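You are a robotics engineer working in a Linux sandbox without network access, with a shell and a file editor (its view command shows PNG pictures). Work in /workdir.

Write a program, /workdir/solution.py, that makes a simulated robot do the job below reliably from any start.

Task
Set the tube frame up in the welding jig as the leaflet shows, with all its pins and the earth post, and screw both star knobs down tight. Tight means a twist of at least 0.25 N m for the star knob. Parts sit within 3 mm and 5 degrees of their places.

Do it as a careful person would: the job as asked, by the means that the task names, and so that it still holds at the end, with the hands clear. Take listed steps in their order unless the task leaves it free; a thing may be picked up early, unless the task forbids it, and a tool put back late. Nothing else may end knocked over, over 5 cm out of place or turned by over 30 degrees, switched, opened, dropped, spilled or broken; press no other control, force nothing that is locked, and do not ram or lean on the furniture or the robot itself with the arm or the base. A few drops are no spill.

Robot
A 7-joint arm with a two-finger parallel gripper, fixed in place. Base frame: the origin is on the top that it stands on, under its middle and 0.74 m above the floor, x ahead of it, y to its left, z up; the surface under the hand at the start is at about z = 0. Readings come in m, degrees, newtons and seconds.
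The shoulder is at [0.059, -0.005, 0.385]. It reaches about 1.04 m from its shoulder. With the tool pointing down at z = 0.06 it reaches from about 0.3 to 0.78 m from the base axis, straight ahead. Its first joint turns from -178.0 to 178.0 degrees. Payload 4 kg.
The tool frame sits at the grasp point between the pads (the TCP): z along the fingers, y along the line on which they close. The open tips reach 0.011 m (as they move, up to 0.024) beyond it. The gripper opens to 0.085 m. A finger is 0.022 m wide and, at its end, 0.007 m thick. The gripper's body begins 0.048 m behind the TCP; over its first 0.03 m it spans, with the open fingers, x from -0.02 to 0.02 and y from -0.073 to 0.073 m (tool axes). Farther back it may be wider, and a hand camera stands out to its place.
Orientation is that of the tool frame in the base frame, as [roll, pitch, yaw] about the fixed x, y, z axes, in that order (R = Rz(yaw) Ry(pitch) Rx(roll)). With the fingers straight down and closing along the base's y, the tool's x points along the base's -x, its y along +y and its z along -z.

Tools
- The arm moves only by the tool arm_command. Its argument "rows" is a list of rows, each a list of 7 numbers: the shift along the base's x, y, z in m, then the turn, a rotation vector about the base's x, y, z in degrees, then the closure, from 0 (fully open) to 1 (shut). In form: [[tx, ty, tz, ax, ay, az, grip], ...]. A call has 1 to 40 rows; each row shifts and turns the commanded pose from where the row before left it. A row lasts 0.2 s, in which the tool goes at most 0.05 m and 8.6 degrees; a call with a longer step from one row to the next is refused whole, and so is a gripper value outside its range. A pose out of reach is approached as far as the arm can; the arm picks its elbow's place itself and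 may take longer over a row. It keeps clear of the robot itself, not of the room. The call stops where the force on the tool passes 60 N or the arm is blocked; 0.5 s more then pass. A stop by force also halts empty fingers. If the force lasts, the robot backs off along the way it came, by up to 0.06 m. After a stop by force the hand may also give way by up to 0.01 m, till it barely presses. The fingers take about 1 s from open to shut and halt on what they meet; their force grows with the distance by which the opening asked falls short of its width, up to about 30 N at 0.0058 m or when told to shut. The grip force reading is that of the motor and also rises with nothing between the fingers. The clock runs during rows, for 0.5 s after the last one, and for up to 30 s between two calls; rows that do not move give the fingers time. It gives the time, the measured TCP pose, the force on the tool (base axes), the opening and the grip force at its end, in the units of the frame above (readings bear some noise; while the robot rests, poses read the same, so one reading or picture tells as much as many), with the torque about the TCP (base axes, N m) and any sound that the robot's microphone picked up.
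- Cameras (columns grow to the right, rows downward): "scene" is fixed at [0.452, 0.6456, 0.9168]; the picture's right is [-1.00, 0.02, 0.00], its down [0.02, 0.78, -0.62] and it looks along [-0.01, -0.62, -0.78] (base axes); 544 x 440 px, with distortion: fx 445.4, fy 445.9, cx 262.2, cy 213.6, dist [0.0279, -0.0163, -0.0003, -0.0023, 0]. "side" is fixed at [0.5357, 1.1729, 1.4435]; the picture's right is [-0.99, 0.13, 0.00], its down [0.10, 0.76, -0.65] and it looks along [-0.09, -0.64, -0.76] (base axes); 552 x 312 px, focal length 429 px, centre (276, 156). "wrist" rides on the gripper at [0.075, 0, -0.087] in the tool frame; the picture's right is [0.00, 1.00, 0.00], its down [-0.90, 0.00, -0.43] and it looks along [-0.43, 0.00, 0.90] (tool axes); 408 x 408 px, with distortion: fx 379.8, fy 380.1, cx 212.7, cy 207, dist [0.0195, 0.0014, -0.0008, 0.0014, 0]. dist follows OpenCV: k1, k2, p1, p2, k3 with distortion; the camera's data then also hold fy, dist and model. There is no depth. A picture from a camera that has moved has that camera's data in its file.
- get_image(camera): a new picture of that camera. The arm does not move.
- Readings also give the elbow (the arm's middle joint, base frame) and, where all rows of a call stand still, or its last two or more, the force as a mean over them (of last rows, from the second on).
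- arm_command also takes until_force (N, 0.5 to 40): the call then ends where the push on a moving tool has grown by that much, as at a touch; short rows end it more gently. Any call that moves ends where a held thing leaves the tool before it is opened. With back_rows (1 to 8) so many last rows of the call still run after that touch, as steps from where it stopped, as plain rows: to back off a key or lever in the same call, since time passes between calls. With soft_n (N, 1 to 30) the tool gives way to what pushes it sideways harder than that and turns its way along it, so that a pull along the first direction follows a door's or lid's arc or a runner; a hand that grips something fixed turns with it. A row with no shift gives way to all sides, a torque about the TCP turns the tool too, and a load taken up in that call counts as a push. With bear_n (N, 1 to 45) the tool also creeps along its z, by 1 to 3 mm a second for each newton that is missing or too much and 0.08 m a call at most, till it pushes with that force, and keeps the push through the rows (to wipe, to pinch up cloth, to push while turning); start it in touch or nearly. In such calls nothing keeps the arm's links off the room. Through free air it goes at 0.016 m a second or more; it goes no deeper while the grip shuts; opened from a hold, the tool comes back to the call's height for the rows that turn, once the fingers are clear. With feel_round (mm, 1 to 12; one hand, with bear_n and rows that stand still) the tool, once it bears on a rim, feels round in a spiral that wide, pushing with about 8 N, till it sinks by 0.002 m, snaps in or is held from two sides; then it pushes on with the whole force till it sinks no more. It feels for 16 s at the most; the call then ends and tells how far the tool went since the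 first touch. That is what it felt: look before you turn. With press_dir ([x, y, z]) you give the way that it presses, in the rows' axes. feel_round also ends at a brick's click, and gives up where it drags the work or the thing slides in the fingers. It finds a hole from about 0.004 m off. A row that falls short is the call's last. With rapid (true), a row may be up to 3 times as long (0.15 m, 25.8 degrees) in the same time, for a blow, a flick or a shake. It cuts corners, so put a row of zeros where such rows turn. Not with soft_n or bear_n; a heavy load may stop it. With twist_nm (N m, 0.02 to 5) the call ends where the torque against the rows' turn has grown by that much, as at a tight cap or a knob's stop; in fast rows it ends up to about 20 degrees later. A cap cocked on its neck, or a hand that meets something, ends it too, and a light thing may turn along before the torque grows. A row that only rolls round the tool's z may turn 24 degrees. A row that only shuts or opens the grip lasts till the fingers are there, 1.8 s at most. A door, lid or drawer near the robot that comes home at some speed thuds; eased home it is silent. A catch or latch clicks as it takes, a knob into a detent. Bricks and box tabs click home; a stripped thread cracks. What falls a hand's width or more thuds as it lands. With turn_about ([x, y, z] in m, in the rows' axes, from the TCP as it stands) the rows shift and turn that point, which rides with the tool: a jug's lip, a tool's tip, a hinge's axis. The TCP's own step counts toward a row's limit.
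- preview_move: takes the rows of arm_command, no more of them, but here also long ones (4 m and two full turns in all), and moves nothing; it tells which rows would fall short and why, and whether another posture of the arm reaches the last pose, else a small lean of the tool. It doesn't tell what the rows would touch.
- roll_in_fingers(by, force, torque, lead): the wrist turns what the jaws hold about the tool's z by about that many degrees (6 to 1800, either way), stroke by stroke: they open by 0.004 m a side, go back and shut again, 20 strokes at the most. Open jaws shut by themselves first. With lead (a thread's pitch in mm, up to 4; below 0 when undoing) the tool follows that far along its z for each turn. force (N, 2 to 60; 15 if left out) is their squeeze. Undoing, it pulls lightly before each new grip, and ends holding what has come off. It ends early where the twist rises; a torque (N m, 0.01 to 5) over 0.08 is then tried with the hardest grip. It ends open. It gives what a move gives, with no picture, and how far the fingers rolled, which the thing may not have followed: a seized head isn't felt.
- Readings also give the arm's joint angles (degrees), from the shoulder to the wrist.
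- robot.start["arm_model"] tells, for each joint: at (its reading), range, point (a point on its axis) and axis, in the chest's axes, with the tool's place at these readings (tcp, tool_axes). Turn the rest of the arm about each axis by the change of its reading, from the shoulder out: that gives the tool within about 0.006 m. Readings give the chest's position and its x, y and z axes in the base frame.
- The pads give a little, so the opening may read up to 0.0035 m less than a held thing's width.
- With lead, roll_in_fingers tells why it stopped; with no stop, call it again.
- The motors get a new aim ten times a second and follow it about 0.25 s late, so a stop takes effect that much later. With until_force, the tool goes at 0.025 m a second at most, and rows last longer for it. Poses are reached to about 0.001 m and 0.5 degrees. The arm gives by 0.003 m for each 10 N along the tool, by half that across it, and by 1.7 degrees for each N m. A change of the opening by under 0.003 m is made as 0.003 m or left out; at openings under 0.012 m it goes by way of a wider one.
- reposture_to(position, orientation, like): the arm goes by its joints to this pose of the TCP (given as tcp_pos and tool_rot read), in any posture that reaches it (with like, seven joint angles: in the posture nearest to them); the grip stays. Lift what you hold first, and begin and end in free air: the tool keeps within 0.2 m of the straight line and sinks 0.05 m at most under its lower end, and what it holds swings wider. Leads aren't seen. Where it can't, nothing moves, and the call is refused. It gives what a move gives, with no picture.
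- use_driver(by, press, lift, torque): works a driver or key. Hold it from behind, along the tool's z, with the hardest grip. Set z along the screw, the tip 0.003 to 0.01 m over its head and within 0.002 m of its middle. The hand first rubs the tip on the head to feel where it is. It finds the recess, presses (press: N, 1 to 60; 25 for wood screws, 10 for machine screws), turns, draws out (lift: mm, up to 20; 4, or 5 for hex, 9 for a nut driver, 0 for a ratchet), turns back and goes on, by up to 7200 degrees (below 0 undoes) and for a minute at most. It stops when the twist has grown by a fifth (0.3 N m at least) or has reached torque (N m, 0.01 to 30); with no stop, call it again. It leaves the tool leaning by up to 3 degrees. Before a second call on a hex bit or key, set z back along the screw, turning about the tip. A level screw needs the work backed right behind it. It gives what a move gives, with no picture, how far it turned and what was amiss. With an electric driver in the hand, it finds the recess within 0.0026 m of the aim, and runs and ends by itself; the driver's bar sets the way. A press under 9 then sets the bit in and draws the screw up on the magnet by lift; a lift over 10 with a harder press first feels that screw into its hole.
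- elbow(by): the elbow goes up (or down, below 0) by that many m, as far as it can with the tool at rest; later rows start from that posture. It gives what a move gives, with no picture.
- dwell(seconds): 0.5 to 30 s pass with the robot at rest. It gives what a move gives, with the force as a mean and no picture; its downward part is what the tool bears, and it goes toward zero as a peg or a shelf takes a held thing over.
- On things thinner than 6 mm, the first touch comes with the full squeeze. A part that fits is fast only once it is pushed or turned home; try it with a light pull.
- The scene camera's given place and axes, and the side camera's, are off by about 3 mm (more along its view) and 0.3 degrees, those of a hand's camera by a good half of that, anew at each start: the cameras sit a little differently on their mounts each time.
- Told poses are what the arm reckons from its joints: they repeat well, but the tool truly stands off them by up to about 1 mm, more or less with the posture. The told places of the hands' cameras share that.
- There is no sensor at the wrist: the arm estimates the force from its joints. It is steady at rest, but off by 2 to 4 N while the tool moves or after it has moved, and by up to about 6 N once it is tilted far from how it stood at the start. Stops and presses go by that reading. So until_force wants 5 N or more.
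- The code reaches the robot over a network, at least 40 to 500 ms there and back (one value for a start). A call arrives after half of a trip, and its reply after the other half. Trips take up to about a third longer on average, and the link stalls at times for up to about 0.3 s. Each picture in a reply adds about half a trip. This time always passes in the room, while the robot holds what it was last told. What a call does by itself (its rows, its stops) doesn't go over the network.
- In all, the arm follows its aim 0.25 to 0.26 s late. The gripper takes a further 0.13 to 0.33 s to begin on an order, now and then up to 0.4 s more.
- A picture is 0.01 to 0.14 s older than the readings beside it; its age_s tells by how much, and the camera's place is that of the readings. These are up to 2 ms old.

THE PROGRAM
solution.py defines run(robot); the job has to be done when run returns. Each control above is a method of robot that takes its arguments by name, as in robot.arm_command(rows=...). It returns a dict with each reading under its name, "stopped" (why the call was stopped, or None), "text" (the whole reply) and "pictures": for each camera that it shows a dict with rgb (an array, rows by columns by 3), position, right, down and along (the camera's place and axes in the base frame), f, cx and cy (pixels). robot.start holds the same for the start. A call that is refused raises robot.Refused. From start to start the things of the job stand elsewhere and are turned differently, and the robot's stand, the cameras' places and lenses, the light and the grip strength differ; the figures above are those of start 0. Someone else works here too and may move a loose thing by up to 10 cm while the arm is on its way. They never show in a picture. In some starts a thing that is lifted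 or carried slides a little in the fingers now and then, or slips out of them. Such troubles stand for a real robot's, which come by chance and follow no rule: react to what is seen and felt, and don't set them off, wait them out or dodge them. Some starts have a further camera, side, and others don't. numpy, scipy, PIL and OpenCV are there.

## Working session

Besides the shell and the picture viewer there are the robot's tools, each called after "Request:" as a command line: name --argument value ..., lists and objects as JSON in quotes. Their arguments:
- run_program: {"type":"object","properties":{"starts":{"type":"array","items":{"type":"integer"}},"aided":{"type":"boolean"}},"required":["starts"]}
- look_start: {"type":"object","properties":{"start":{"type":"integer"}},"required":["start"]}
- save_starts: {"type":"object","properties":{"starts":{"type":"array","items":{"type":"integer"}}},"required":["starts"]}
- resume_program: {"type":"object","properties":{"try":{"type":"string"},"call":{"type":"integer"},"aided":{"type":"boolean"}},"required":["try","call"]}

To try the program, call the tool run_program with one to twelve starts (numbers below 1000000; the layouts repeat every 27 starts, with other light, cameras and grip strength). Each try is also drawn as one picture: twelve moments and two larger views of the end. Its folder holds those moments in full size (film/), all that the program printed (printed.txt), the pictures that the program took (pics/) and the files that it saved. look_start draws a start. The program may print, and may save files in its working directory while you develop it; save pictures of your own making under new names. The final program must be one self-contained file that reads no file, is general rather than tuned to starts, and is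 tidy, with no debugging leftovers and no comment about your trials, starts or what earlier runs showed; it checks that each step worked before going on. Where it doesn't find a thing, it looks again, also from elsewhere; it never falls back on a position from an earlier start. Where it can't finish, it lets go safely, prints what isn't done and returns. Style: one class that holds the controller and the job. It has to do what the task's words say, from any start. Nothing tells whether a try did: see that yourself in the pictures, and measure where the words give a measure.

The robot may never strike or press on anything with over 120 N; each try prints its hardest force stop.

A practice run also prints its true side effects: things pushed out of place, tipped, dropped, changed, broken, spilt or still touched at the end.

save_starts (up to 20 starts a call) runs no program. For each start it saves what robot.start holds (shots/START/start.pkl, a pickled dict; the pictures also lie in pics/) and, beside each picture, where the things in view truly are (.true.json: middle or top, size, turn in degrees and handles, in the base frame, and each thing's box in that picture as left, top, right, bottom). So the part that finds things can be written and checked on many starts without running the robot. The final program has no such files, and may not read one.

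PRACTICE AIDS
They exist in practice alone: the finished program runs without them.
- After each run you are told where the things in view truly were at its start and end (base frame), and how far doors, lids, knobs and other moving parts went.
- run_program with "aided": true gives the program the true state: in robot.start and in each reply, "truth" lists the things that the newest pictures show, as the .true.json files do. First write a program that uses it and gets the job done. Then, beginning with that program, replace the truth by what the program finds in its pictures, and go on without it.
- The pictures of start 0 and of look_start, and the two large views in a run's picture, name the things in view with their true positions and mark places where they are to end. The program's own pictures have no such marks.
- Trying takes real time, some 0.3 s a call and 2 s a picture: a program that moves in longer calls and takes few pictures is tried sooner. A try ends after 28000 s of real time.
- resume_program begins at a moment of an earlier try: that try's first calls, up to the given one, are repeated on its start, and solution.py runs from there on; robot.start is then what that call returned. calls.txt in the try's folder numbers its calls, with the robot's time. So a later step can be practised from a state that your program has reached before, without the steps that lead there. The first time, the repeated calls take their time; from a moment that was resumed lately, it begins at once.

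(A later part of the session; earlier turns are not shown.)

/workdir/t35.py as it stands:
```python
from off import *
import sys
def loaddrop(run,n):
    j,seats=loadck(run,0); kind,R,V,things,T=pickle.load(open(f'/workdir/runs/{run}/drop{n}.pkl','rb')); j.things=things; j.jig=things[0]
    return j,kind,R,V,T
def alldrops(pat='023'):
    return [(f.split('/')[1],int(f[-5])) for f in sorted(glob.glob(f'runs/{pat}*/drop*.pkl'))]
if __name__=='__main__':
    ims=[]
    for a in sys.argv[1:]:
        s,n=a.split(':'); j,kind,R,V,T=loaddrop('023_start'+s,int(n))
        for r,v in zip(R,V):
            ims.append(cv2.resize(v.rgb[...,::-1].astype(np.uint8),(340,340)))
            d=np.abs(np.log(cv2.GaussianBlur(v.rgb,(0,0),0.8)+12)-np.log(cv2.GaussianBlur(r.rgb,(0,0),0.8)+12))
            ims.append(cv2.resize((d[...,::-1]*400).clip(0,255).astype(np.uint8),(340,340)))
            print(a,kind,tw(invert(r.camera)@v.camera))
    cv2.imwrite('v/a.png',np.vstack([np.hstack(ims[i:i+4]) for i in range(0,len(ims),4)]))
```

```bash
cd /workdir && cat src/g_plan.py
```

```text
    # ------------------------------------------------------------------ planning

    def base_of(self, thing):
        """The level frame under the middle of a resting thing."""
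        return thing.pose @ invert(self.resting(thing.kind, thing.attitude))

    @staticmethod
    def likewise(kind, attitude):
        """The turns about the vertical after which a resting part is the same to the fingers."""
        if kind in MITRED or attitude == "lying":
            return [0]
        if kind == "knob":
            return np.arange(LOBES) * 360 / LOBES
        return range(0, 360, 15 if kind in PROFILES else 180)

    @staticmethod
    def spins(kind, attitude):
        """The turns about its own axis with which a part may be set down."""
        return range(0, 360, 15) if kind in PROFILES and attitude != "lying" else [0]

    def grip_pose(self, width, low, yaw, tilt):
        """The tool's pose over a part's base; a tilt above 0 raises the camera's side."""
        corner = -np.clip(tilt / 5, -9, 9) * MM
        rise = (0.011 - abs(corner)) * math.sin(math.radians(abs(tilt)))
        return pose((0, 0, low + rise), yaw, -tilt, 180) @ pose((-corner, 0, -self.tip_reach(width)))

    def grips(self, kind, attitude):
        """Ways to grip a resting part, the liked ones first. A lying one may be taken by its ends."""
        if (kind, attitude) in self.known:
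            return self.known[kind, attitude]
        width, places, lows = GRIPS[kind, attitude]
        holds = [(0.25 * ((rank + 1) // 2) + 0.8 * depth, width * MM, place, 0, low, yaw)
                 for (rank, place), (depth, low), yaw in itertools.product(enumerate(places), enumerate(lows), (0, 180))]
        if attitude == "lying" and kind in PROFILES:
            holds += [(1.5 + abs(aside) / 10, PROFILES[kind][-1, 1], 0, aside, 7, yaw)
                      for aside in (0, 5, -5) for yaw in (90, 270)]
        own, found = self.solids(kind, self.resting(kind, attitude)), []
        for (cost, width, place, aside, low, yaw), tilt in itertools.product(holds, TILTS):
            tool = pose((place * MM, aside * MM)) @ self.grip_pose(width, low * MM, yaw, tilt)
            body = self.hand_balls(width + 0.008)
            end_unseen = kind in ("short", "cross") and place * tool[0, 0] <= 0
            cost += (tilt / 22) ** 2 + 0.3 * (tilt != 0) + 0.01 * max(-tilt, 0) + end_unseen
            if abs(tilt) < 20 or self.clearance(tool, body[body[:, 3] > 0], own, False)[0] > 0:
                found.append(Record(cost=cost, width=width, tool=tool, place=place, yaw=yaw, tilt=tilt))
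        self.known[kind, attitude] = sorted(found, key=lambda grip: grip.cost)
        return self.known[kind, attitude]

    def strain(self, *tools):
        """How awkward the arm is at the worst of some tool poses."""
        worst = 0
        for tool in tools:
            key = tool.round(3).tobytes()
            if key not in self.known and worst < np.inf:
                self.known[key] = min(self.easiest(tool)[1], default=np.inf)
            worst = max(worst, self.known.get(key, np.inf))
        return worst

    def way_in(self, tools, costs, width, margins, solids, bound=np.inf, plumb=True):
        """The cheapest of some tool poses that the hand can come to, straight down or along its fingers.

        Returns its cost, its index and the opening that there is room for, or None.
        """
        tools, costs = np.array(tools), np.array(costs, float)
        paths = np.repeat(tools[:, None], 7, 1)
        backs = np.tile(UP, (len(tools), 1)) if plumb else -tools[:, :3, 2]
        paths[..., :3, 3] += backs[:, None] * HOVER * np.array([0, 0.08, 0.18, 0.3, 0.47, 0.7, 1])[:, None]
        options = np.nonzero(self.in_reach(paths).all(1) & (costs < bound))[0]
        if len(options):
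            options = options[self.clearance(tools[options], self.hand_balls(width), []) > 0.001]
        hands, best = [self.hand_balls(width + 2 * margin * MM) for margin in margins], None
        if len(options):
            options = options[self.clearance(tools[options], hands[-1], solids, False) > -0.003]
        for index in options:
            if costs[index] >= bound:
                continue
            cost = costs[index] + self.strain(*paths[index, ::6]) / 2
            for rank, margin in enumerate(margins):
                if cost + 0.3 * rank ** 1.5 < bound:
                    room = self.clearance(paths[index], hands[rank], solids, False).min()
                    total = cost + 0.3 * rank ** 1.5 + 300 * max(0, 0.006 - room)
                    if room > 0.0005 and total < bound:
                        best, bound = Record(cost=total, index=index, opening=width + 2 * margin * MM), total
        return best

    def way_out(self, thing, tool, width):
        """Tool poses that take a gripped part up from where it rests, round any overhang, or None."""
        rack = [other for other in self.things if thing.racked and other.kind == "rack"]
        solids = self.obstacles([thing] + rack, False)
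        balls = np.vstack([self.hand_balls(width), self.load_balls(thing.kind, invert(tool) @ thing.pose)])
        first, back = UP * (SHANK + 0.003 if thing.racked else 0.003), -0.06 * tool[:3, 2]
        outward = bearing(thing.pose[:3, 3] - self.shoulder)
        ways = [[], [first, first + back]]
        ways += [[first + UP * rise, first + UP * rise + heading(outward + side) * length]
                 for length in (0.03, 0.06, 0.09, 0.12) for rise in (0.029, 0.001) for side in (0, 30, -30, 60, -60, 90, -90)]
        for way in ways:
            corners = [UP * 0.003, *way, (way or [UP])[-1] * (1, 1, 0) + UP * HOVER]
            path = [shifted(tool, shift) for a, b in itertools.pairwise(corners) for shift in np.linspace(a, b, 14 // len(corners) + 4)]
            if self.in_reach(path).all():
                room = self.clearance(path, balls, solids, False)
                if room.min() >= min(room[0] - 0.0005, 0.005) and self.strain(path[-1]) < np.inf:
                    return [shifted(tool, shift) for shift in corners[1:]]
        return None

    def plan_pick(self, thing, grip):
        """The best way to come to a grip on a part and to lift it, or None."""
        key = thing.pose.tobytes(), grip.tool.tobytes()
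        if key not in self.picks:
            tools = [self.base_of(thing) @ pose(yaw=turn) @ grip.tool for turn in self.likewise(thing.kind, thing.attitude)]
            pick = self.way_in(tools, [grip.cost] * len(tools), grip.width, (9, 6, 4, 2.5), self.obstacles([thing]), plumb=False)
            if pick is not None:
                pick.tool = tools[pick.index]
                pick.lift = self.way_out(thing, pick.tool, grip.width)
            self.picks[key] = pick if pick and pick.lift else None
        return self.picks[key]

    def plan_move(self, thing, goals, bound=np.inf, fits=lambda grip: True):
        """The cheapest way to bring a part to one of some goals, given as cost and pose, or None."""
        solids, rest, best = self.obstacles([thing]), self.resting(thing.kind, thing.attitude), None
        extras, frames = [np.array(column) for column in zip(*goals)]
        for grip in filter(fits, self.grips(thing.kind, thing.attitude)):
            if grip.cost >= bound:
                break
            in_hand = invert(grip.tool) @ rest
            tools = frames @ invert(in_hand)
            if self.clearance(tools, self.hand_balls(grip.width), []).max() <= 0.001:
                continue
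            pick = self.plan_pick(thing, grip)
            place = pick and self.way_in(tools, pick.cost + extras, grip.width, (4, 2.5), solids, bound)
            if place:
                bound = place.cost
                best = Record(cost=bound, thing=thing, tool=pick.tool, width=grip.width, opening=pick.opening, lift=pick.lift,
                              in_hand=in_hand, goal=frames[place.index], release=place.opening, seat=None, slide=None)
        return best

    def plan_stroke(self, seated):
        """The longest stroke that the arm can turn a seated knob by: first pose, angle, hand's tilt."""
        width, _, (low,) = GRIPS["knob", "upright"]
        balls, solids = self.hand_balls((width + 12) * MM), self.obstacles()
        outward = bearing(seated[:3, 3] - self.shoulder)
        for (lobes, tilt), middle in itertools.product(((5, 0), (3, 0), (2, -10), (2, -17), (1, -17)), (0, 40, -40)):
            sweep, grip = lobes * 360 / LOBES, self.grip_pose(width * MM, low * MM, 0, tilt)
            knobs = [pose(seated[:3, 3], outward + middle + turn)
                     for turn in np.linspace(sweep / 2, -sweep / 2, 3 * lobes + 1)]
            tools = [knob @ grip for knob in knobs]
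            if self.strain(*tools, shifted(tools[0], UP * HOVER)) < np.inf and self.clearance(tools, balls, solids).min() > 0.003:
                return knobs[0], sweep, tilt
        raise Setback("there is no room to turn it")

    def plan_seating(self, thing, seat, bound=np.inf):
        """A way to bring a part straight to its seat. A pin may be let go a little above it."""
        if thing.attitude != "upright":
            return None
        seated, sweep = self.jig.pose @ seat.pose, None
        if thing.kind == "knob":
            first, sweep, tilt = self.plan_stroke(seated)
            plan = self.plan_move(thing, [(0, first)], bound, lambda grip: (grip.yaw, grip.tilt) == (0, tilt))
        elif thing.kind in PROFILES:
            plan = self.plan_move(thing, [(0.4 * drop, shifted(seated @ pose(yaw=turn), UP * drop * MM))
                                          for drop in (0, 3, 6, 9) for turn in range(0, 360, 15)], bound)
        else:
            goals = [(0, seated @ pose(yaw=turn)) for turn in self.likewise(thing.kind, "upright")]
            plan = self.plan_move(thing, goals, bound, lambda grip: thing.kind != "bar" or grip.place == 0)
        if plan is not None:
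            plan.seat, plan.attitude, plan.sweep = seat, "upright", sweep
        return plan

    def free_spots(self, thing, attitude):
        """The part as it might rest at clear, handy spots of the table, the best first."""
        cells = self.grid(self.jig.pose, (-0.9, -0.7), (0.9, 0.7), 0.03, self.level).reshape(-1, 3)
        reach = norm((cells - self.shoulder)[:, :2])
        cells = cells[self.on_table(cells, 0.07) & (reach > 0.3) & (reach < 0.66)]
        solids, skin = self.obstacles([thing]), self.skin(thing.kind)
        rest = self.resting(thing.kind, attitude)
        found = []
        for turn in (0, 45, -45, 90, -90, 180) if attitude == "lying" or thing.kind in BLOCKS else (0,):
            frames = np.array([pose(cell, bearing(cell - self.shoulder) + 180 + turn) @ rest for cell in cells])
            balls = np.vstack([np.c_[skin[::3], np.zeros(len(skin[::3]))], (*skin.mean(0), 0.05)])
            room = np.min([self.clearance(frames + pose(UP * rise) - np.eye(4), balls, solids, False)
                           for rise in (0, 0.06)], 0)
            costs = 40 * (0.05 - room) + 3 * norm(cells - thing.pose[:3, 3]) + abs(turn) / 200
            found += [(cost, frame) for cost, frame in zip(costs[room > 0], frames[room > 0])]
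        spots = []
        for _, frame in sorted(found, key=lambda entry: entry[0]):
            if sum(norm(frame[:3, 3] - spot.pose[:3, 3]) < 0.09 for spot in spots) < 2 and len(spots) < 14:
                spots.append(Record(**{**vars(thing), "attitude": attitude, "pose": frame, "racked": False, "astray": False}))
        return spots

    def plan_shift(self, thing, attitude, seat=None, depth=3):
        """A way to set a part down on the table; with a seat, so that it can be taken on from there."""
        if not any(self.plan_pick(thing, grip) for grip in self.grips(thing.kind, thing.attitude)):
            return None
        for spot in self.free_spots(thing, attitude):
            plan = self.plan_move(thing, [(0, spot.pose @ pose(yaw=turn)) for turn in self.spins(thing.kind, attitude)])
            if plan is None:
                continue
            plan.attitude = attitude
            if seat is None:
                return plan
            known = self.things
            self.things = [spot if other is thing else other for other in known]
            onward = self.plan_seating(spot, seat) or self.plan_turning(spot, seat, depth - 1)
            self.things = known
            if onward is not None:
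                plan.cost += onward.cost + 2
                return plan
        return None

    def plan_turning(self, thing, seat, depth=2):
        """A way to bring a part a quarter turn nearer to upright."""
        if thing.attitude == "upright" or depth < 1:
            return None
        if thing.kind in BLOCKS:
            return self.plan_tipping(thing)
        return self.plan_shift(thing, "upright" if thing.attitude == "lying" else "lying", seat, depth)

    def plan_tipping(self, thing):
        """A way to set a long part on one of its edges, leaning so far that it tips over when let go."""
        half, rest = ATTITUDES[thing.kind][thing.attitude][3] * MM, self.resting(thing.kind, thing.attitude)
        leans = [pose((0, side * half), roll=-side * TIPPING) @ pose((0, -side * half)) @ rest for side in (1, -1)]
        plan = self.plan_move(thing, [(rank / 4, self.base_of(spot) @ pose(yaw=turn) @ lean)
                                      for rank, spot in enumerate(self.free_spots(thing, thing.attitude))
                                      for lean in leans for turn in (0, 180)] or [(np.inf, thing.pose)])
        if plan is not None:
            plan.attitude = None
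        return plan

    def plan_clearing(self, thing):
        """A way to move the nearest loose part that crowds a part."""
        points = carry(thing.pose, self.skin(thing.kind))[None]
        others = [other for other in self.things if other.kind in PARTS and other.seat is None and other is not thing]
        gaps = [self.distance(points, np.zeros(points.shape[1]), self.solids(other.kind, other.pose), False).min()
                for other in others]
        plans = (self.plan_shift(others[index], others[index].attitude) for index in np.argsort(gaps) if gaps[index] < 0.045)
        return next(filter(None, plans), None)

    def plan_drag(self, thing):
        """A way to draw a part with a flat top out of a tight or far place, under the shut finger tips."""
        if thing.kind in ("pin", "post") or thing.attitude != "upright":
            return None
        solids, load, slides = self.obstacles([thing], False), self.load_balls(thing.kind, np.eye(4)), []
        for length, side in itertools.product((0.01, 0.02, 0.03, 0.05, 0.08, 0.12), range(0, 360, 15)):
            path = np.array([shifted(thing.pose, shift) for shift in np.linspace(0, heading(side) * length, 6)])
            room = self.clearance(path, load, solids, False)
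            ease = np.minimum(room, 0.035) - (norm((path[:, :3, 3] - self.shoulder)[:, :2]) - 0.7).clip(0, None) / 2
            if room.min() > min(room[0] - 0.0005, 0.015) and ease[-1] > ease[0] + 0.005:
                slides.append((ease[-1] - length / 20, heading(side) * length))
        for _, slide in sorted(slides, key=lambda entry: -entry[0])[:12]:
            for tilt, yaw in itertools.product(TILTS[:15], range(0, 360, 30)):
                tool = thing.pose @ self.grip_pose(0, load[:, 2].max(), yaw, tilt)
                path = [shifted(tool, slide * share + UP * rise) for share in (0, 0.5, 1) for rise in (0, 0.03, HOVER)]
                if self.clearance(path, self.hand_balls(0), solids).min() > 0.002 and self.strain(*path[::2]) < 6:
                    return Record(cost=0, thing=thing, tool=tool, opening=0.02, lift=[], seat=None, slide=slide)
        return None

    def plan(self, seat):
        """The best next move towards a seat: a part straight there or to the table, or making room."""
        parts = [thing for thing in self.things if thing.kind == seat.kind and thing.seat is None]
        parts = [part for part in parts if part.astray] or parts
        self.picks, best = {}, None
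        for part in sorted(parts, key=lambda part: norm(part.pose[:3, 3] - self.jig.pose[:3, 3])):
            if best is None or best.cost > 1.5:
                best = self.plan_seating(part, seat, best.cost - 0.2 if best else 12) or best
        for part in parts:
            if best is None or best.cost > 4 and best.seat:
                other = self.plan_turning(part, seat) or self.plan_shift(part, part.attitude, seat)
                if other is not None and (best is None or other.cost < best.cost):
                    best = other
        for part in parts:
            best = best or self.plan_clearing(part) or self.plan_drag(part)
        if best is None:
            raise Setback("found no way to grip it" if parts else "it was not found")
        return best
```

```bash
cd /workdir && cat src/h_handle.py src/z_job.py dev/job.py build.sh res.sh
```

```text
    # ------------------------------------------------------------------ handling parts

    def approach(self, plan):
        """Goes to just over a part and fits the plan to a last look. Tells whether the plan holds."""
        before = plan.thing.pose
        self.set_gap(plan.opening)
        self.travel(plan.tool @ pose((0, 0, -HOVER)))
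        as_known = self.relocate(plan.thing, self.snap())
        change = plan.thing.pose @ invert(before)
        plan.tool, plan.lift = change @ plan.tool, [change @ tool for tool in plan.lift]
        return as_known

    def drag(self, plan):
        """Draws a part along the table under the shut finger tips, then looks where it has got to."""
        self.set_gap(0)
        self.line(plan.tool @ pose((0, 0, -0.03)))
        self.feel_to(shifted(plan.tool, UP * 0.004), shifted(plan.tool, -UP * 0.004))
        self.line(self.aim, shifted(self.aim, plan.slide), step=0.002, bear_n=12, press_dir=(-UP).tolist())
        self.rise()
        self.set_gap(FULL_GAP)
        self.look_again(plan.tool[:3, 3])

    def pick(self, plan):
        """Comes down on a part, grips it and lifts it."""
        self.line(plan.tool @ pose((0, 0, -0.06)))
        if not self.feel_to(plan.tool):
            raise Setback("the fingers met something on the way down")
        in_hand = invert(self.tool) @ plan.tool @ plan.in_hand
        self.set_gap(0)
        if not self.spans(plan.width):
            raise Setback("the fingers did not get hold of it")
        self.things = [thing for thing in self.things if thing is not plan.thing]
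        self.held = Record(kind=plan.thing.kind, in_hand=self.centred(in_hand, plan.in_hand), width=plan.width)
        for tool in plan.lift:
            self.line(tool, step=0.015)

    @staticmethod
    def centred(in_hand, planned):
        """A part's pose in the hand once the pads have squared and centred it."""
        off = twist_of(in_hand @ invert(planned))
        return twisted(off * (1, 0, 1, 0, 1, 0)) @ planned

    def check_hold(self, view):
        """Measures how the held part sits between the fingers, where it may have slid down or swung."""
        held, down = self.held, -view.tool[2, :3]
        pads = view.tool @ pose((0, 0, self.tip_reach(self.gap) - 0.007), pitch=bearing(down[[2, 0]]))
        slips = np.array(list(itertools.product(range(-6, 7), range(-2, 13), range(-24, 25, 2))))
        on_pads = invert(pads) @ view.tool @ held.in_hand
        swung = {turn: pads @ pose(pitch=turn) @ on_pads for turn in set(slips[:, 2])}
        frames = [shifted(swung[turn], pads[:3, :3] @ (x, 0, z) * MM) for x, z, turn in slips]
        odds = np.abs(slips) @ (0.012, 0.003, 0.004)
        best = np.argmax(self.likeness(held.kind, frames, [view], held=True, like=swung[0]) - odds)
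        across = pads[:3, 0] * slips[best, 0] * MM
        expected = shifted(frames[best], -across * (norm(across) < 0.0025))
        loose = leeway(0.7, 0.3, 1, 0.1, 1, 0.1, invert(expected) @ pads)
        frame = self.fit(held.kind, frames[best], [view], loose, held=True, reaches=(2, 1.5, 1, 1), expected=expected)
        held.in_hand = invert(view.tool) @ frame

    def jig_in(self, view):
        """The jig's pose as one close view shows it, which takes out the arm's own errors there."""
        before = [thing for thing in self.things if thing.seat is not None]
        solids = [solid - (0, 0, 0, 0.002) for thing in before for solid in self.solids(thing.kind, thing.pose)]
        if self.held:
            solids += [solid - (0, 0, 0, 0.002) for solid in self.solids(self.held.kind, view.tool @ self.held.in_hand)]
        arm = leeway(0.7, 0.7, 0.7, 0.05, 0.05, 0.15, invert(self.jig.pose) @ view.tool)
        return self.fit("jig", self.jig.pose, [view], arm, solids)

    def put(self, plan):
        """Carries the held part to its goal and lets go of it there."""
        for _ in range(2):
            self.travel(shifted(plan.goal @ invert(self.held.in_hand), UP * HOVER))
            self.line(shifted(plan.goal @ invert(self.held.in_hand), UP * PEEK))
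            view = self.snap()
            self.check_hold(view)
            if plan.seat is None:
                self.feel_to(shifted(plan.goal @ invert(self.held.in_hand), -UP * 0.002))
                break
            goal = self.jig_in(view) @ invert(self.jig.pose) @ plan.goal
            if self.enter(plan, goal):
                break
            self.rise()
        else:
            raise Setback("it does not go into its place")
        kind, self.held = self.held.kind, None
        if plan.seat is not None and kind == "knob":
            self.fill(plan.seat)
            plan.seat.loose = not self.screw(plan, goal)
        self.set_gap(plan.release)
        if plan.attitude is None:
            self.line(self.aim @ pose((0, 0, -0.04)), step=0.004)
        self.rise()
        if plan.attitude is None:
            self.set_gap(FULL_GAP)
            self.look_again(plan.goal[:3, 3])
        elif plan.seat is None:
            self.things.append(new_thing(kind, plan.goal, plan.attitude, 0.0015))

    def fill(self, seat):
        self.things.append(new_thing(seat.kind, self.jig.pose @ seat.pose))
        self.things[-1].seat = seat

    def filled(self, seat):
        return any(thing.seat is seat for thing in self.things)

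    def rise(self):
        self.line(shifted(self.aim, UP * HOVER))

    def enter(self, plan, goal):
        """Feels the held part into its seat. Tells whether it went in."""
        held, seated = self.held, self.jig.pose @ plan.seat.pose

        def height():
            return carry(self.tool @ held.in_hand, self.skin(held.kind))[self.skin(held.kind)[:, 2] == 0, 2].max() - seated[2, 3]

        tools = [goal @ pose(np.multiply(offset, MM), pitch=pitch) @ invert(held.in_hand)
                 for *offset, pitch in ENTRIES[held.kind]]
        self.line(tools[0])
        lag = (self.aim[:3, :3] - self.tool[:3, :3]) @ held.in_hand[:3, 3]
        self.feel_to(*[shifted(tool, lag) for tool in tools], force=20)
        if held.kind == "knob":
            return self.catch_thread(goal[:3, 3], plan.sweep)
        if held.kind not in TUBES and height() > goal[2, 3] - seated[2, 3] + 0.006:
            self.command([self.aim] * 2, bear_n=15, feel_round=4, press_dir=(-UP).tolist())
        return height() < (0.005 if held.kind in TUBES else 0.012)

    def swing(self, axis, angle, step=8.0, lead=0.0, **options):
        """Turns the tool clockwise about the vertical through a point, going down by a lead each turn."""
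        count = math.ceil(abs(angle) / step)
        return self.command([pose(axis - UP * lead * turn / 360, -turn) @ pose(-axis) @ self.aim
                             for turn in np.arange(1, count + 1) * angle / count], **options)

    def catch_thread(self, axis, sweep):
        """Turns a knob on its stud's end under a light push, then pulls to feel whether it holds."""
        self.swing(axis, sweep, lead=PITCH, twist_nm=0.6)
        rest = shifted(self.aim, UP * (self.tool[2, 3] - self.aim[2, 3]))
        self.line(shifted(rest, UP * 0.003))
        caught = self.tool[2, 3] < rest[2, 3] + 0.0015
        self.line(rest)
        return caught

    def screw(self, plan, goal):
        """Screws a knob down stroke by stroke. Tells whether it ended down on its bar and tight.

        The twist is read from how far the wrist lags behind its aim.
        """
        axis, start = goal[:3, 3], goal @ invert(plan.in_hand)

        def resists():
            self.swing(axis, 5, step=1)
            return turn_between(self.aim, self.tool)[2] > TIGHTENING * WRIST_GIVE

        turned = 0
        while turned < 2 * 360 * THREAD / PITCH:
            stroke = (bearing(start[:, 0]) - bearing(self.aim[:, 0]) + 30) % 360 - 30
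            turned += max(stroke, 20)
            self.set_gap(plan.width + 0.01)
            self.swing(axis, -stroke)
            self.line(shifted(start, UP * max(0, THREAD - PITCH * turned / 360)))
            self.set_gap(0)
            self.swing(axis, plan.sweep - 5, lead=PITCH, twist_nm=0.5)
            if resists() and resists():
                return turned + plan.sweep > 0.8 * 360 * THREAD / PITCH
        return False

    def lies_in_seat(self, seat, views):
        """Whether some views show a part in a seat."""
        seated = self.jig_in(views[0]) @ seat.pose
        seen = self.settle(seat.kind, "upright", seated, views)
        off = twist_of(invert(seated) @ seen.pose)
        return seen.score > 0.33 and norm(off[:2]) < (0.0025 if seat.kind in BLOCKS else 0.0015) and (
            seat.kind in PROFILES or abs(off[5]) < math.radians(3))

    def inspect(self, seat):
        """Looks the jig over for a part in the seat at hand, and for missing parts that lie astray."""
        self.set_gap(FULL_GAP)
        views = [self.look_from([reference.tool]) for reference in self.references]
        self.things = [thing for thing in self.things if not thing.astray]
        if seat.kind in self.missing(PARTS) and seat.kind != "knob" and self.lies_in_seat(seat, views):
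            self.fill(seat)
        for kind in self.missing(PARTS):
            self.things += self.find_stray(kind, views)
        if self.filled(seat) and not any(thing.astray for thing in self.things):
            self.references = views

    def park(self):
        """Sets the held part down on a clear spot of the table."""
        held = self.held
        thing = new_thing(held.kind, self.tool @ held.in_hand)
        for drop, attitude in itertools.product((0, 0.006, 0.02), ATTITUDES[held.kind]):
            spots = self.free_spots(thing, attitude)
            goals = [(rank / 4, shifted(spot.pose, UP * drop) @ pose(yaw=turn)) for rank, spot in enumerate(spots)
                     for turn in self.spins(held.kind, attitude)]
            place = goals and self.way_in([goal @ invert(held.in_hand) for _, goal in goals], [cost for cost, _ in goals],
                                          held.width, (4, 2.5), self.obstacles())
            if place:
                return self.put(Record(goal=goals[place.index][1], release=place.opening, seat=None, attitude=attitude))
        raise Setback("found no place to set it down")

    def free_hand(self):
        """Sets down what the hand holds, and takes the hand up and away from what it may touch."""
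        if not self.held:
            self.set_gap(max(self.gap + 0.006 * (self.closure == 1), 0.03))
        if self.tool[2, 3] < self.level + 0.125:
            self.line(self.aim @ pose((0, 0, -0.04)) if not self.held else self.aim)
            self.line(shifted(self.aim, UP * max(0, self.level + 0.14 - self.aim[2, 3])))
        if self.held:
            self.park()
        self.set_gap(FULL_GAP)

    def recover(self, seat):
        """Frees the hand after a setback and looks what has become of the things, ever more widely."""
        place = self.tool[:3, 3]
        self.free_hand()
        self.look_again(place)
        if self.missing(PARTS) or any(thing.astray for thing in self.things):
            self.inspect(seat)
        if self.missing(PARTS):
            self.review(self.look_round(self.survey_poses((), self.dice.uniform(0.36, 0.47))))
    # ------------------------------------------------------------------ the job

    def __init__(self, robot):
        self.robot = robot
        self.closure = self.level = 0.0
        self.things, self.known, self.picks = [], {}, {}
        self.dice = np.random.default_rng(0)
        self.held = self.table = self.jig = None
        self.references, self.in_doubt = [], np.zeros(3)
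        self.note(robot.start)
        self.mount = self.told_mount = invert(self.tool) @ self.told_camera(robot.start["pictures"]["wrist"])
        self.learn_arm()
        self.calibrated = False
        self.first_view = self.make_view(robot.start["pictures"]["wrist"], True)

    @staticmethod
    def seats():
        """The parts' places in the jig, in the order of the leaflet."""
        def seat(kind, x, y, z=0.0, yaw=0):
            return Record(kind=kind, pose=pose((x, y, z), yaw), loose=False)

        tube, bar = BLOCKS["long"][2], BLOCKS["bar"][2]
        return ([seat("pin", *hole, -SHANK) for hole in np.vstack([OUTER_PINS, INNER_PINS])]
                + [seat("long", 0, 0.075, yaw=0), seat("long", 0, -0.075, yaw=180),
                   seat("short", 0.125, 0, yaw=-90), seat("short", -0.125, 0, yaw=90),
                   seat("cross", 0.075, 0, yaw=90), seat("cross", -0.075, 0, yaw=90)]
                + [seat("bar", *stud, tube, 90) for stud in STUDS]
                + [seat("knob", *stud, tube + bar) for stud in STUDS]
                + [seat("post", *EARTH_HOLE, -SHANK)])

    def advance(self, seat):
        """Makes one move towards filling a seat."""
        plan = self.plan(seat)
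        if not self.approach(plan):
            return
        if plan.slide is not None:
            self.drag(plan)
            return
        self.pick(plan)
        self.put(plan)
        if plan.seat is not None:
            self.inspect(seat)
            if not self.filled(seat):
                raise Setback("it does not lie in its place")

    def install(self, seat):
        """Brings a part to its seat, with as many moves and fresh starts as that takes."""
        setbacks, upset = [], False
        for _ in range(40):
            try:
                if upset:
                    self.recover(seat)
                upset = False
                if self.filled(seat):
                    return
                self.advance(seat)
            except Setback as setback:
                print(f"{seat.kind}: {setback}")
                setbacks.append(str(setback))
                upset = True
                if len(setbacks) > 12 or setbacks[-4:].count(setbacks[-1]) == 4 and "slipped" not in setbacks[-1]:
                    break
        raise Setback(f"the {seat.kind} did not get to its place")


import pickle, time, traceback, glob
RESUME = None
UPTO = 19
np.set_printoptions(precision=2, suppress=True, linewidth=220)
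LOG = open('log.txt', 'w')
def log(*a): print(*a, file=LOG, flush=True)
def tw(T): t = twist_of(T); return np.r_[t[:3] * 1000, np.degrees(t[3:])]
KEYS = ['stopped', 'text', 'time_s', 'tcp_pos', 'tool_rot', 'ft_force', 'ft_torque', 'finger_gap', 'gripper_force', 'joint angles', 'elbow', 'chest position', 'chest axes', 'pictures', 'arm_model', 'truth', 'mean force']
class Spy:
    def __init__(s, r): s.r = r; s.start = r.start; s.Refused = r.Refused; s.n = 0
    def __getattr__(s, name):
        def call(**k):
            try: o = getattr(s.r, name)(**k)
            except s.r.Refused as e: log('   REFUSED', name, str(e)[:150], k.get('like')); raise
            s.n += 1
            if name == 'get_image': log(' #%d image' % s.n); s.truth = o.get('truth'); return o
            a = {x: y for x, y in k.items() if x not in ('rows', 'position', 'orientation', 'like')}
            if 'rows' in k: r = np.array(k['rows']); a['d'] = np.r_[r[:, :3].sum(0) * 1000, r[:, 3:6].sum(0), r[-1, 6]].round(2).tolist()
            log(' #%d t%.0f' % (s.n, o['time_s']), name[:7], a, '->', np.array(o['tcp_pos']) * 1000, np.array(o['tool_rot']), 'F', np.array(o['ft_force']), 'gap %.1f' % (o['finger_gap'] * 1000),
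                'Tz %.2f' % o['ft_torque'][2], ('q %s' % np.round(o['joint angles']).astype(int)) if name[0] == 'r' or 'twist_nm' in k else '', 'STOP ' + o['stopped'] if o['stopped'] else '', {x: o[x] for x in o if x not in KEYS and not x.startswith(('joints allow', 'stopped in'))} or '',
                )
            return o
        return call
def wrapm(name, after):
    f = getattr(JigSetter, name, None)
    if f is None: return
    def g(self, *a, **k):
        pre = self.held.in_hand if self.held else None; t = time.process_time()
        r = f(self, *a, **k); after(self, a, r, pre, time.process_time() - t); return r
    setattr(JigSetter, name, g)
def tilt(T): return round(math.degrees(math.asin(np.clip(T[2, 0], -1, 1))))
def keep(self, a, v, pre, t):
    w = Record(**{**vars(v), 'rgb': v.rgb.astype(np.uint8), 'slopes': None, 'classes': None, 'held': Record(**vars(self.held)) if self.held else None, 'things': pickle.loads(pickle.dumps(self.things)), 'truth': self.robot.truth})
    pickle.dump(w, open('view%03d.pkl' % self.robot.n, 'wb'))
JIGIN = JigSetter.jig_in
wrapm('snap', keep)
wrapm('plan', lambda s, a, p, pre, t: log('PLAN %.1fs' % t, ('drag', p.thing.kind, p.slide) if p.slide is not None else (p.thing.kind, p.thing.attitude, p.thing.pose[:3, 3] * 1000, 'seat' if p.seat else 'spot', 'cost %.1f' % p.cost, 'tilt', tilt(p.tool), tilt(p.goal @ invert(p.in_hand)), 'open %.0f' % (p.opening * 1000), 'hand', p.in_hand[:3, 3] * 1000, len(p.lift))))
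wrapm('relocate', lambda s, a, r, pre, t: log('RELOC %.1fs' % t, r, a[0].kind, a[0].attitude, a[0].pose[:3, 3] * 1000, 'yaw %.1f like %.2f' % (bearing(a[0].pose[:, 0]), s.likeness(a[0].kind, a[0].pose, [a[1]], s.furniture())[0])))
wrapm('check_hold', lambda s, a, r, pre, t: log('HOLD', tw(pose((0, 0, -0.017)) @ s.held.in_hand @ invert(pre) @ pose((0, 0, 0.017))), 'like %.2f' % s.likeness(s.held.kind, a[0].tool @ s.held.in_hand, [a[0]], held=True)[0]))
wrapm('jig_in', lambda s, a, r, pre, t: log('JIG', tw(invert(a[0].tool) @ r @ invert(s.jig.pose) @ a[0].tool)))


def seenlog(s, a, r, pre, t):
    seated = JIGIN(s, a[1][0]) @ a[0].pose; seen = s.settle(a[0].kind, 'upright', seated, a[1]); o = tw(invert(seated) @ seen.pose)
    log('SEEN', r, a[0].kind, o[[0, 1, 5]], '%.2f' % seen.score)
wrapm('lies_in_seat', seenlog)
wrapm('find_stray', lambda s, a, r, pre, t: log('STRAY %.1fs' % t, a[0], [(x.attitude, tw(invert(s.jig.pose) @ x.pose), round(float(x.score), 2)) for x in r]))
wrapm('glide', lambda s, a, r, pre, t: log('GLIDE', r, np.round(s.reading['joint angles']), np.round(a[1])))
wrapm('screw', lambda s, a, r, pre, t: log('SCREW', r))
wrapm('enter', lambda s, a, r, pre, t: log('ENTER', r))
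wrapm('review', lambda s, a, r, pre, t: log('REVIEW %.1fs' % t, 'missing', s.missing({**PARTS, 'rack': 1})))
_print = print
def print(*a, **k):
    if k: _print(*a, **k)
    else:
        log('SAID', *a)
        if a[0] in ('real', 'FAILED at seat'): _print(*a)
def aimlog(s, a, r, pre, t):
    log('      e', (s.tool[:3, 3] - a[0][-1][:3, 3]) * 1000, turn_between(a[0][-1], s.tool))
wrapm('command', aimlog)


def run(robot):
    t0 = time.time(); spy = Spy(robot)
    if RESUME:
        j = JigSetter.__new__(JigSetter); state, seats, first, spy.n = pickle.load(open('/workdir/runs/%s/ck%02d.pkl' % RESUME, 'rb'))
        vars(j).update(state); j.robot = spy; j.jig.seat = None; j.known, j.picks = {}, {}
    else:
        j = JigSetter(spy); j.survey(); seats = j.seats(); first = 0
        log('SURVEY', [(t.kind, t.attitude[0], (t.pose[:2, 3] * 1000).round().tolist(), round(float(t.score), 2)) for t in j.things[1:]])
    try:
        for i, seat in list(enumerate(seats))[first:UPTO]:
            pickle.dump(({k: v for k, v in vars(j).items() if k not in ('robot', 'known', 'picks')}, seats, i, spy.n), open('ck%02d.pkl' % i, 'wb'))
            log('=== SEAT', i, seat.kind, seat.pose[:3, 3] * 1000, 'call', spy.n)
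            j.install(seat)
        i += 1
        pickle.dump(({k: v for k, v in vars(j).items() if k not in ('robot', 'known', 'picks')}, seats, i, spy.n), open('ck%02d.pkl' % i, 'wb'))
    except Exception:
        log(traceback.format_exc()); print('FAILED at seat', i, traceback.format_exc().splitlines()[-1])
    print('real', round(time.time() - t0), 'calls', spy.n)
#!/bin/bash
cd /workdir; cat src/[a-z]_*.py > lib.py
if [ -n "$1" ]; then cat lib.py dev/$1.py > solution.py; else cat lib.py > solution.py; fi
python3 -m py_compile solution.py
#!/bin/bash
# usage: res.sh RUN SEAT [UPTO] ; or res.sh none
cd /workdir
if [ "$1" = none ]; then sed -i "s/^RESUME = .*/RESUME = None/; s/^UPTO = .*/UPTO = ${2:-19}/" dev/job.py
else sed -i "s/^RESUME = .*/RESUME = ('$1', $2)/; s/^UPTO = .*/UPTO = ${3:-19}/" dev/job.py; grep "=== SEAT $2 " runs/$1/log.txt; fi
./build.sh job
```

View /workdir/start0/pics/000_scene.png

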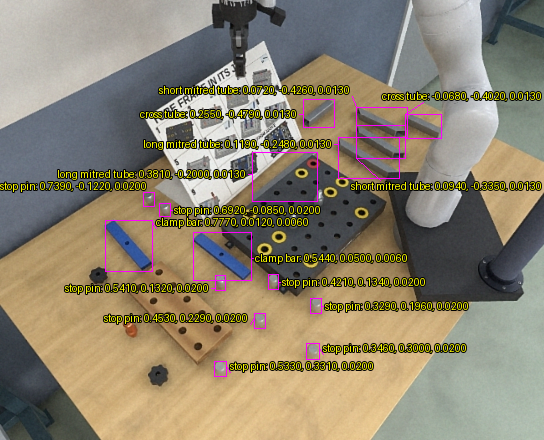

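```bash
cd /workdir && cat off.py t39.py t40.py t41.py dev/drop.py; ls runs | tail -30; df -h /workdir | tail -1
```

```text
import importlib, numpy as np, cv2, pickle, json, glob
from lib import *
import lib
from geo import start
from truth import truth
np.set_printoptions(precision=4,suppress=True,linewidth=200)
class Fake:
    class Refused(Exception): pass
    def __init__(s,k): s.start=start(k)
def setter(k): return JigSetter(Fake(k))
J=json.load(open('/workdir/jigs.json'))
def staged(s):
    j=setter(s); x,y,t=J[str(s)]; jig=pose((x,y,0.04),t)
    j.jig=Record(kind='jig',pose=jig,doubt=0.); j.things=[j.jig]
    j.table=j.box((-0.64,-0.415,-1),(0.64,0.455,2),jig)
    j.reading=dict(j.reading)
    def repose(tool,q): j.reading['joint angles']=q; j.aim=j.tool=tool; j.hops+=1; return True
    j.repose=repose; j.hops=0
    return j
def surveyed(path,cal=True):
    import re
    k=int(re.search(r'start(\d+)',path).group(1))%27
    j=setter(k); d=pickle.load(open(f'/workdir/runs/{path}/survey.pkl','rb'))
    j.told_mount=d['mount']; j.jig=Record(kind='jig',pose=d['jig'],doubt=0.); j.things=[j.jig]; j.table=d['table']
    for v in d['views']+d['fixed']:
        v.rgb=v.rgb.astype(np.float32); v.slopes=v.classes=None; v.open=j.finger_mask(v)
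    if cal: j.calibrate(d['views']); j.learn_wood(d['views'])
    return j,d['views'],d['fixed'],k
def draw(j,v,items,sc=2,crop=None,held=False):
    im=cv2.resize(v.rgb[...,::-1].astype(np.uint8),None,fx=sc,fy=sc,interpolation=cv2.INTER_CUBIC)
    for kind,f in items:
        p,_=j.shown_edges(v,kind,f,(),held)
        for u in j.project(v,carry(f,p)):
            cv2.circle(im,tuple(np.round((u*sc+(sc-1)/2)*4).astype(int)),2,(0,255,0),-1,cv2.LINE_AA,2)
    if crop is not None:
        u=j.project(v,np.array(crop[0])); r=int(crop[1]*sc)
        im=cv2.getRectSubPix(im,(2*r,2*r),(float(np.clip(u[0]*sc,0,im.shape[1]-1)),float(np.clip(u[1]*sc,0,im.shape[0]-1))))
    return im
def pic(j,path,gap=0.0852):
    p=json.load(open(path[:-4]+'.json')); p['rgb']=cv2.imread(path)[...,::-1].copy(); j.gap=gap
    return j.make_view(p,'wrist' in path)
def stocked(path):
    j,V,F,k=surveyed(path,False); d=pickle.load(open(f'/workdir/runs/{path}/survey.pkl','rb'))
    j.things=d['things']; j.jig=j.things[0]; j.mount_error=d['error']; j.wood=d['wood']; j.calibrated=True; j.level=j.jig.pose[2,3]-JIG_SIZE[2]
    j.reading=dict(j.reading); j.hops=0
    def repose(tool,q): j.reading['joint angles']=q; j.aim=j.tool=tool; j.hops+=1; return True
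    j.repose=repose
    return j,V,F,k
def loadview(run,n):
    v=pickle.load(open(f'/workdir/runs/{run}/view{n:03d}.pkl','rb')); v.rgb=v.rgb.astype(np.float32); v.slopes=v.classes=None; return v
def loadck(run,n):
    import re
    j=JigSetter.__new__(JigSetter); st,seats,i,c=pickle.load(open(f'/workdir/runs/{run}/ck{n:02d}.pkl','rb')); vars(j).update(st); j.jig.seat=None; j.known={}; j.picks={}
    for t in j.things: t.astray=getattr(t,'astray',False)
    return j,seats
def tw(T): t = twist_of(T); return np.r_[t[:3] * 1000, np.degrees(t[3:])]
def top(j,size=460,c=(0.35,0.1),span=1.3):
    im=np.full((size,size,3),255,np.uint8)
    px=lambda p:np.round(np.c_[size/2-(p[:,1]-c[1])*size/span,size/2-(p[:,0]-c[0])*size/span]).astype(np.int32)
    for t in j.things:
        if t.kind=='unseen': continue
        cv2.polylines(im,[cv2.convexHull(px(carry(t.pose,j.skin(t.kind))))],True,(0,0,0) if t.seat is None else (0,150,0),1)
    return im

def restock(run):
    """checkpoint 0 with the survey's views evaluated anew"""
    j,seats=loadck(run,0); L=open(f'/workdir/runs/{run}/log.txt').read(); n0=int(L.split('=== SEAT 0')[1].split('call')[1].split()[0])
    V=[loadview(run,n) for n in sorted(int(f[-7:-4]) for f in glob.glob(f'/workdir/runs/{run}/view*.pkl')) if n<=n0]
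    for v in V: v.camera=v.tool@j.mount; v.open=j.finger_mask(v)
    j.things=[j.jig]; j.things.append(j.find_leaflet(V))
    j.things+=j.take_stock(V,{'rack':1}); j.things+=j.take_stock(V,PARTS)
    return j,seats,V
from t35 import *
import time
lib.GRAV=3; lib.LEAN=0.3
NAME={'pin':'stop pin','post':'earth','knob':'knob','long':'long','short':'short','cross':'cross','bar':'clamp bar'}
def prep(run,n):
    j,kind,R,V,T=loaddrop(run,n)
    for r,v in zip(R,V): v.before=r; r.things=j.things
    return j,kind,V,T
def centre(j,t): return carry(t.pose,(j.skin(t.kind).min(0)+j.skin(t.kind).max(0))/2)
if __name__=='__main__':
    ims=[]
    for a in sys.argv[1:]:
        s,n=a.split(':'); j,kind,V,T=prep('023_start'+s,int(n)); t0=time.time()
        I=[j.novelty(v,COLOURS.get(kind,NEUTRAL)) for v in V]; out=[]
        for att in ATTITUDES[kind]:
            F=j.stray_seeds(kind,att,V,I)
            if len(F): out.append((kind,F[0]@j.resting(kind,att))); print(a,kind,att,tw(invert(j.jig.pose)@F[0]).round(),'%.1f'%(time.time()-t0))
        for v,i in zip(V,I):
            ims.append(cv2.resize(draw(j,v,out,1),(340,340))); ims.append(cv2.resize(cv2.cvtColor((i*127+128).astype(np.uint8),cv2.COLOR_GRAY2BGR),(340,340)))
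    cv2.imwrite('v/a.png',np.vstack([np.hstack(ims[i:i+4]) for i in range(0,len(ims),4)]))
from t39 import *
res=[]
todo=alldrops()[int(sys.argv[1])::2]
for run,n in todo:
    j,kind,V,T=prep(run,n); t0=time.time()
    t=j.find_stray(kind,V)
    if t is None: print(run[9:],n,kind,'none'); continue
    c=centre(j,t); m=[x for x in T if NAME[kind] in x['name']]; x=min(m,key=lambda x:norm(np.array(x['centre'])-c),default=None)
    tl=math.degrees(math.acos(np.clip(t.pose[2,2],-1,1)))
    print(run[9:],n,kind,t.attitude[0],'s%.2f'%t.score,'e%.2f'%j.likeness(kind,t.pose,V,j.furniture())[0],'z%.0f'%(c[2]*1000),'tilt %.0f'%tl,'|',x and ((c-x['centre'])*1000).round().astype(int),x and x.get('tilt'),'%.0fs'%(time.time()-t0),flush=True)
    res.append((run,n,t))
pickle.dump(res,open(f'/tmp/res{sys.argv[1]}.pkl','wb'))
from t39 import *
res=pickle.load(open('/tmp/res0.pkl','rb'))+pickle.load(open('/tmp/res1.pkl','rb'))
ims=[]
for run,n,t in res:
    if t.kind in sys.argv[1:] or f'{run[9:]}:{n}' in sys.argv[1:]:
        j,kind,V,T=prep(run,n)
        for v in V:
            im=cv2.resize(draw(j,v,[(t.kind,t.pose)],3,(centre(j,t),55)),(225,225)); cv2.putText(im,f'{run[9:]}:{n} {t.score:.2f}',(3,13),0,.45,(255,255,255)); ims.append(im)
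while len(ims)%6: ims.append(ims[0]*0)
cv2.imwrite('v/a.png',np.vstack([np.hstack(ims[i:i+6]) for i in range(0,len(ims),6)]))


import pickle, time, traceback, glob
RESUME = None
UPTO = 19
np.set_printoptions(precision=2, suppress=True, linewidth=220)
LOG = open('log.txt', 'w')
def log(*a): print(*a, file=LOG, flush=True)
def tw(T): t = twist_of(T); return np.r_[t[:3] * 1000, np.degrees(t[3:])]
KEYS = ['stopped', 'text', 'time_s', 'tcp_pos', 'tool_rot', 'ft_force', 'ft_torque', 'finger_gap', 'gripper_force', 'joint angles', 'elbow', 'chest position', 'chest axes', 'pictures', 'arm_model', 'truth', 'mean force']
class Spy:
    def __init__(s, r): s.r = r; s.start = r.start; s.Refused = r.Refused; s.n = 0
    def __getattr__(s, name):
        def call(**k):
            try: o = getattr(s.r, name)(**k)
            except s.r.Refused as e: log('   REFUSED', name, str(e)[:150], k.get('like')); raise
            s.n += 1
            if name == 'get_image': log(' #%d image' % s.n); s.truth = o.get('truth'); return o
            a = {x: y for x, y in k.items() if x not in ('rows', 'position', 'orientation', 'like')}
            if 'rows' in k: r = np.array(k['rows']); a['d'] = np.r_[r[:, :3].sum(0) * 1000, r[:, 3:6].sum(0), r[-1, 6]].round(2).tolist()
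            log(' #%d t%.0f' % (s.n, o['time_s']), name[:7], a, '->', np.array(o['tcp_pos']) * 1000, np.array(o['tool_rot']), 'F', np.array(o['ft_force']), 'gap %.1f' % (o['finger_gap'] * 1000),
                'Tz %.2f' % o['ft_torque'][2], ('q %s' % np.round(o['joint angles']).astype(int)) if name[0] == 'r' or 'twist_nm' in k else '', 'STOP ' + o['stopped'] if o['stopped'] else '', {x: o[x] for x in o if x not in KEYS and not x.startswith(('joints allow', 'stopped in'))} or '',
                )
            return o
        return call
def wrapm(name, after):
    f = getattr(JigSetter, name, None)
    if f is None: return
    def g(self, *a, **k):
        pre = self.held.in_hand if self.held else None; t = time.process_time()
        r = f(self, *a, **k); after(self, a, r, pre, time.process_time() - t); return r
    setattr(JigSetter, name, g)
def tilt(T): return round(math.degrees(math.asin(np.clip(T[2, 0], -1, 1))))
def keep(self, a, v, pre, t):
    w = Record(**{**vars(v), 'rgb': v.rgb.astype(np.uint8), 'slopes': None, 'classes': None, 'held': Record(**vars(self.held)) if self.held else None, 'things': pickle.loads(pickle.dumps(self.things)), 'truth': self.robot.truth})
    pickle.dump(w, open('view%03d.pkl' % self.robot.n, 'wb'))
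JIGIN = JigSetter.jig_in
wrapm('snap', keep)
wrapm('plan', lambda s, a, p, pre, t: log('PLAN %.1fs' % t, ('drag', p.thing.kind, p.slide) if p.slide is not None else (p.thing.kind, p.thing.attitude, p.thing.pose[:3, 3] * 1000, 'seat' if p.seat else 'spot', 'cost %.1f' % p.cost, 'tilt', tilt(p.tool), tilt(p.goal @ invert(p.in_hand)), 'open %.0f' % (p.opening * 1000), 'hand', p.in_hand[:3, 3] * 1000, len(p.lift))))
wrapm('relocate', lambda s, a, r, pre, t: log('RELOC %.1fs' % t, r, a[0].kind, a[0].attitude, a[0].pose[:3, 3] * 1000, 'yaw %.1f like %.2f' % (bearing(a[0].pose[:, 0]), s.likeness(a[0].kind, a[0].pose, [a[1]], s.furniture())[0])))
wrapm('check_hold', lambda s, a, r, pre, t: log('HOLD', tw(pose((0, 0, -0.017)) @ s.held.in_hand @ invert(pre) @ pose((0, 0, 0.017))), 'like %.2f' % s.likeness(s.held.kind, a[0].tool @ s.held.in_hand, [a[0]], held=True)[0]))
wrapm('jig_in', lambda s, a, r, pre, t: log('JIG', tw(invert(a[0].tool) @ r @ invert(s.jig.pose) @ a[0].tool)))


def seenlog(s, a, r, pre, t):
    seated = JIGIN(s, a[1][0]) @ a[0].pose; seen = s.settle(a[0].kind, 'upright', seated, a[1]); o = tw(invert(seated) @ seen.pose)
    log('SEEN', r, a[0].kind, o[[0, 1, 5]], '%.2f' % seen.score)
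wrapm('lies_in_seat', seenlog)
wrapm('find_stray', lambda s, a, r, pre, t: log('STRAY %.1fs' % t, a[0], [(x.attitude, tw(invert(s.jig.pose) @ x.pose), round(float(x.score), 2)) for x in r]))
wrapm('glide', lambda s, a, r, pre, t: log('GLIDE', r, np.round(s.reading['joint angles']), np.round(a[1])))
wrapm('screw', lambda s, a, r, pre, t: log('SCREW', r))
wrapm('enter', lambda s, a, r, pre, t: log('ENTER', r))
wrapm('review', lambda s, a, r, pre, t: log('REVIEW %.1fs' % t, 'missing', s.missing({**PARTS, 'rack': 1})))
_print = print
def print(*a, **k):
    if k: _print(*a, **k)
    else:
        log('SAID', *a)
        if a[0] in ('real', 'FAILED at seat'): _print(*a)
def aimlog(s, a, r, pre, t):
    log('      e', (s.tool[:3, 3] - a[0][-1][:3, 3]) * 1000, turn_between(a[0][-1], s.tool))
wrapm('command', aimlog)



def run(robot):
    t0 = time.time(); spy = Spy(robot); import random
    j = JigSetter(spy); j.survey(); seats = j.seats(); rng = np.random.default_rng(int(abs(j.jig.pose[0, 3]) * 1e7))
    log('SURVEY', [(t.kind, t.attitude[0], (t.pose[:2, 3] * 1000).round().tolist(), round(float(t.score), 2)) for t in j.things[1:]])
    log('=== SEAT', 0, 'x', 0, 'call', spy.n)
    pickle.dump(({k: v for k, v in vars(j).items() if k not in ('robot', 'known', 'picks')}, seats, 0, spy.n), open('ck00.pkl', 'wb'))
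    try:
        for n, i in enumerate([rng.integers(4), 4 + rng.integers(4)] + list(rng.permutation([8, 10, 12, 14, 16, 18])[:3])):
            seat = seats[i]
            try:
                for _ in range(3):
                    plan = j.plan(seat)
                    if j.approach(plan): break
                if plan.slide is not None: continue
                j.pick(plan)
                goal = j.jig.pose @ seat.pose @ pose(yaw=0)
                tool = (plan.goal if plan.seat else goal) @ invert(j.held.in_hand)
                j.travel(shifted(tool, UP * rng.uniform(0.06, 0.11) + np.r_[rng.normal(size=2) * 0.02, 0]))
                j.held = None; j.set_gap(FULL_GAP)
                views = [j.look_from([r.tool]) for r in j.references]
                pickle.dump((seat.kind, j.references, views, j.things, spy.truth), open('drop%d.pkl' % n, 'wb'))
                j.references = views
            except Setback as e:
                log('SAID', e); j.free_hand()
    except Exception:
        log(traceback.format_exc()); print('FAILED at seat', i, traceback.format_exc().splitlines()[-1])
    print('real', round(time.time() - t0), 'calls', spy.n)
022_start9
023_start10
023_start14
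023_start15
023_start18
023_start19
023_start2
023_start20
023_start21
023_start22
023_start3
023_start4
023_start8
024_start0
024_start18
024_start20
024_start3
024_start7
025_start0
025_start10
025_start11
025_start14
025_start20
025_start22
025_start25
025_start26
025_start3
025_start4
025_start7
025_start8
/dev/vda        252G  9.3G   72G  12% /
```

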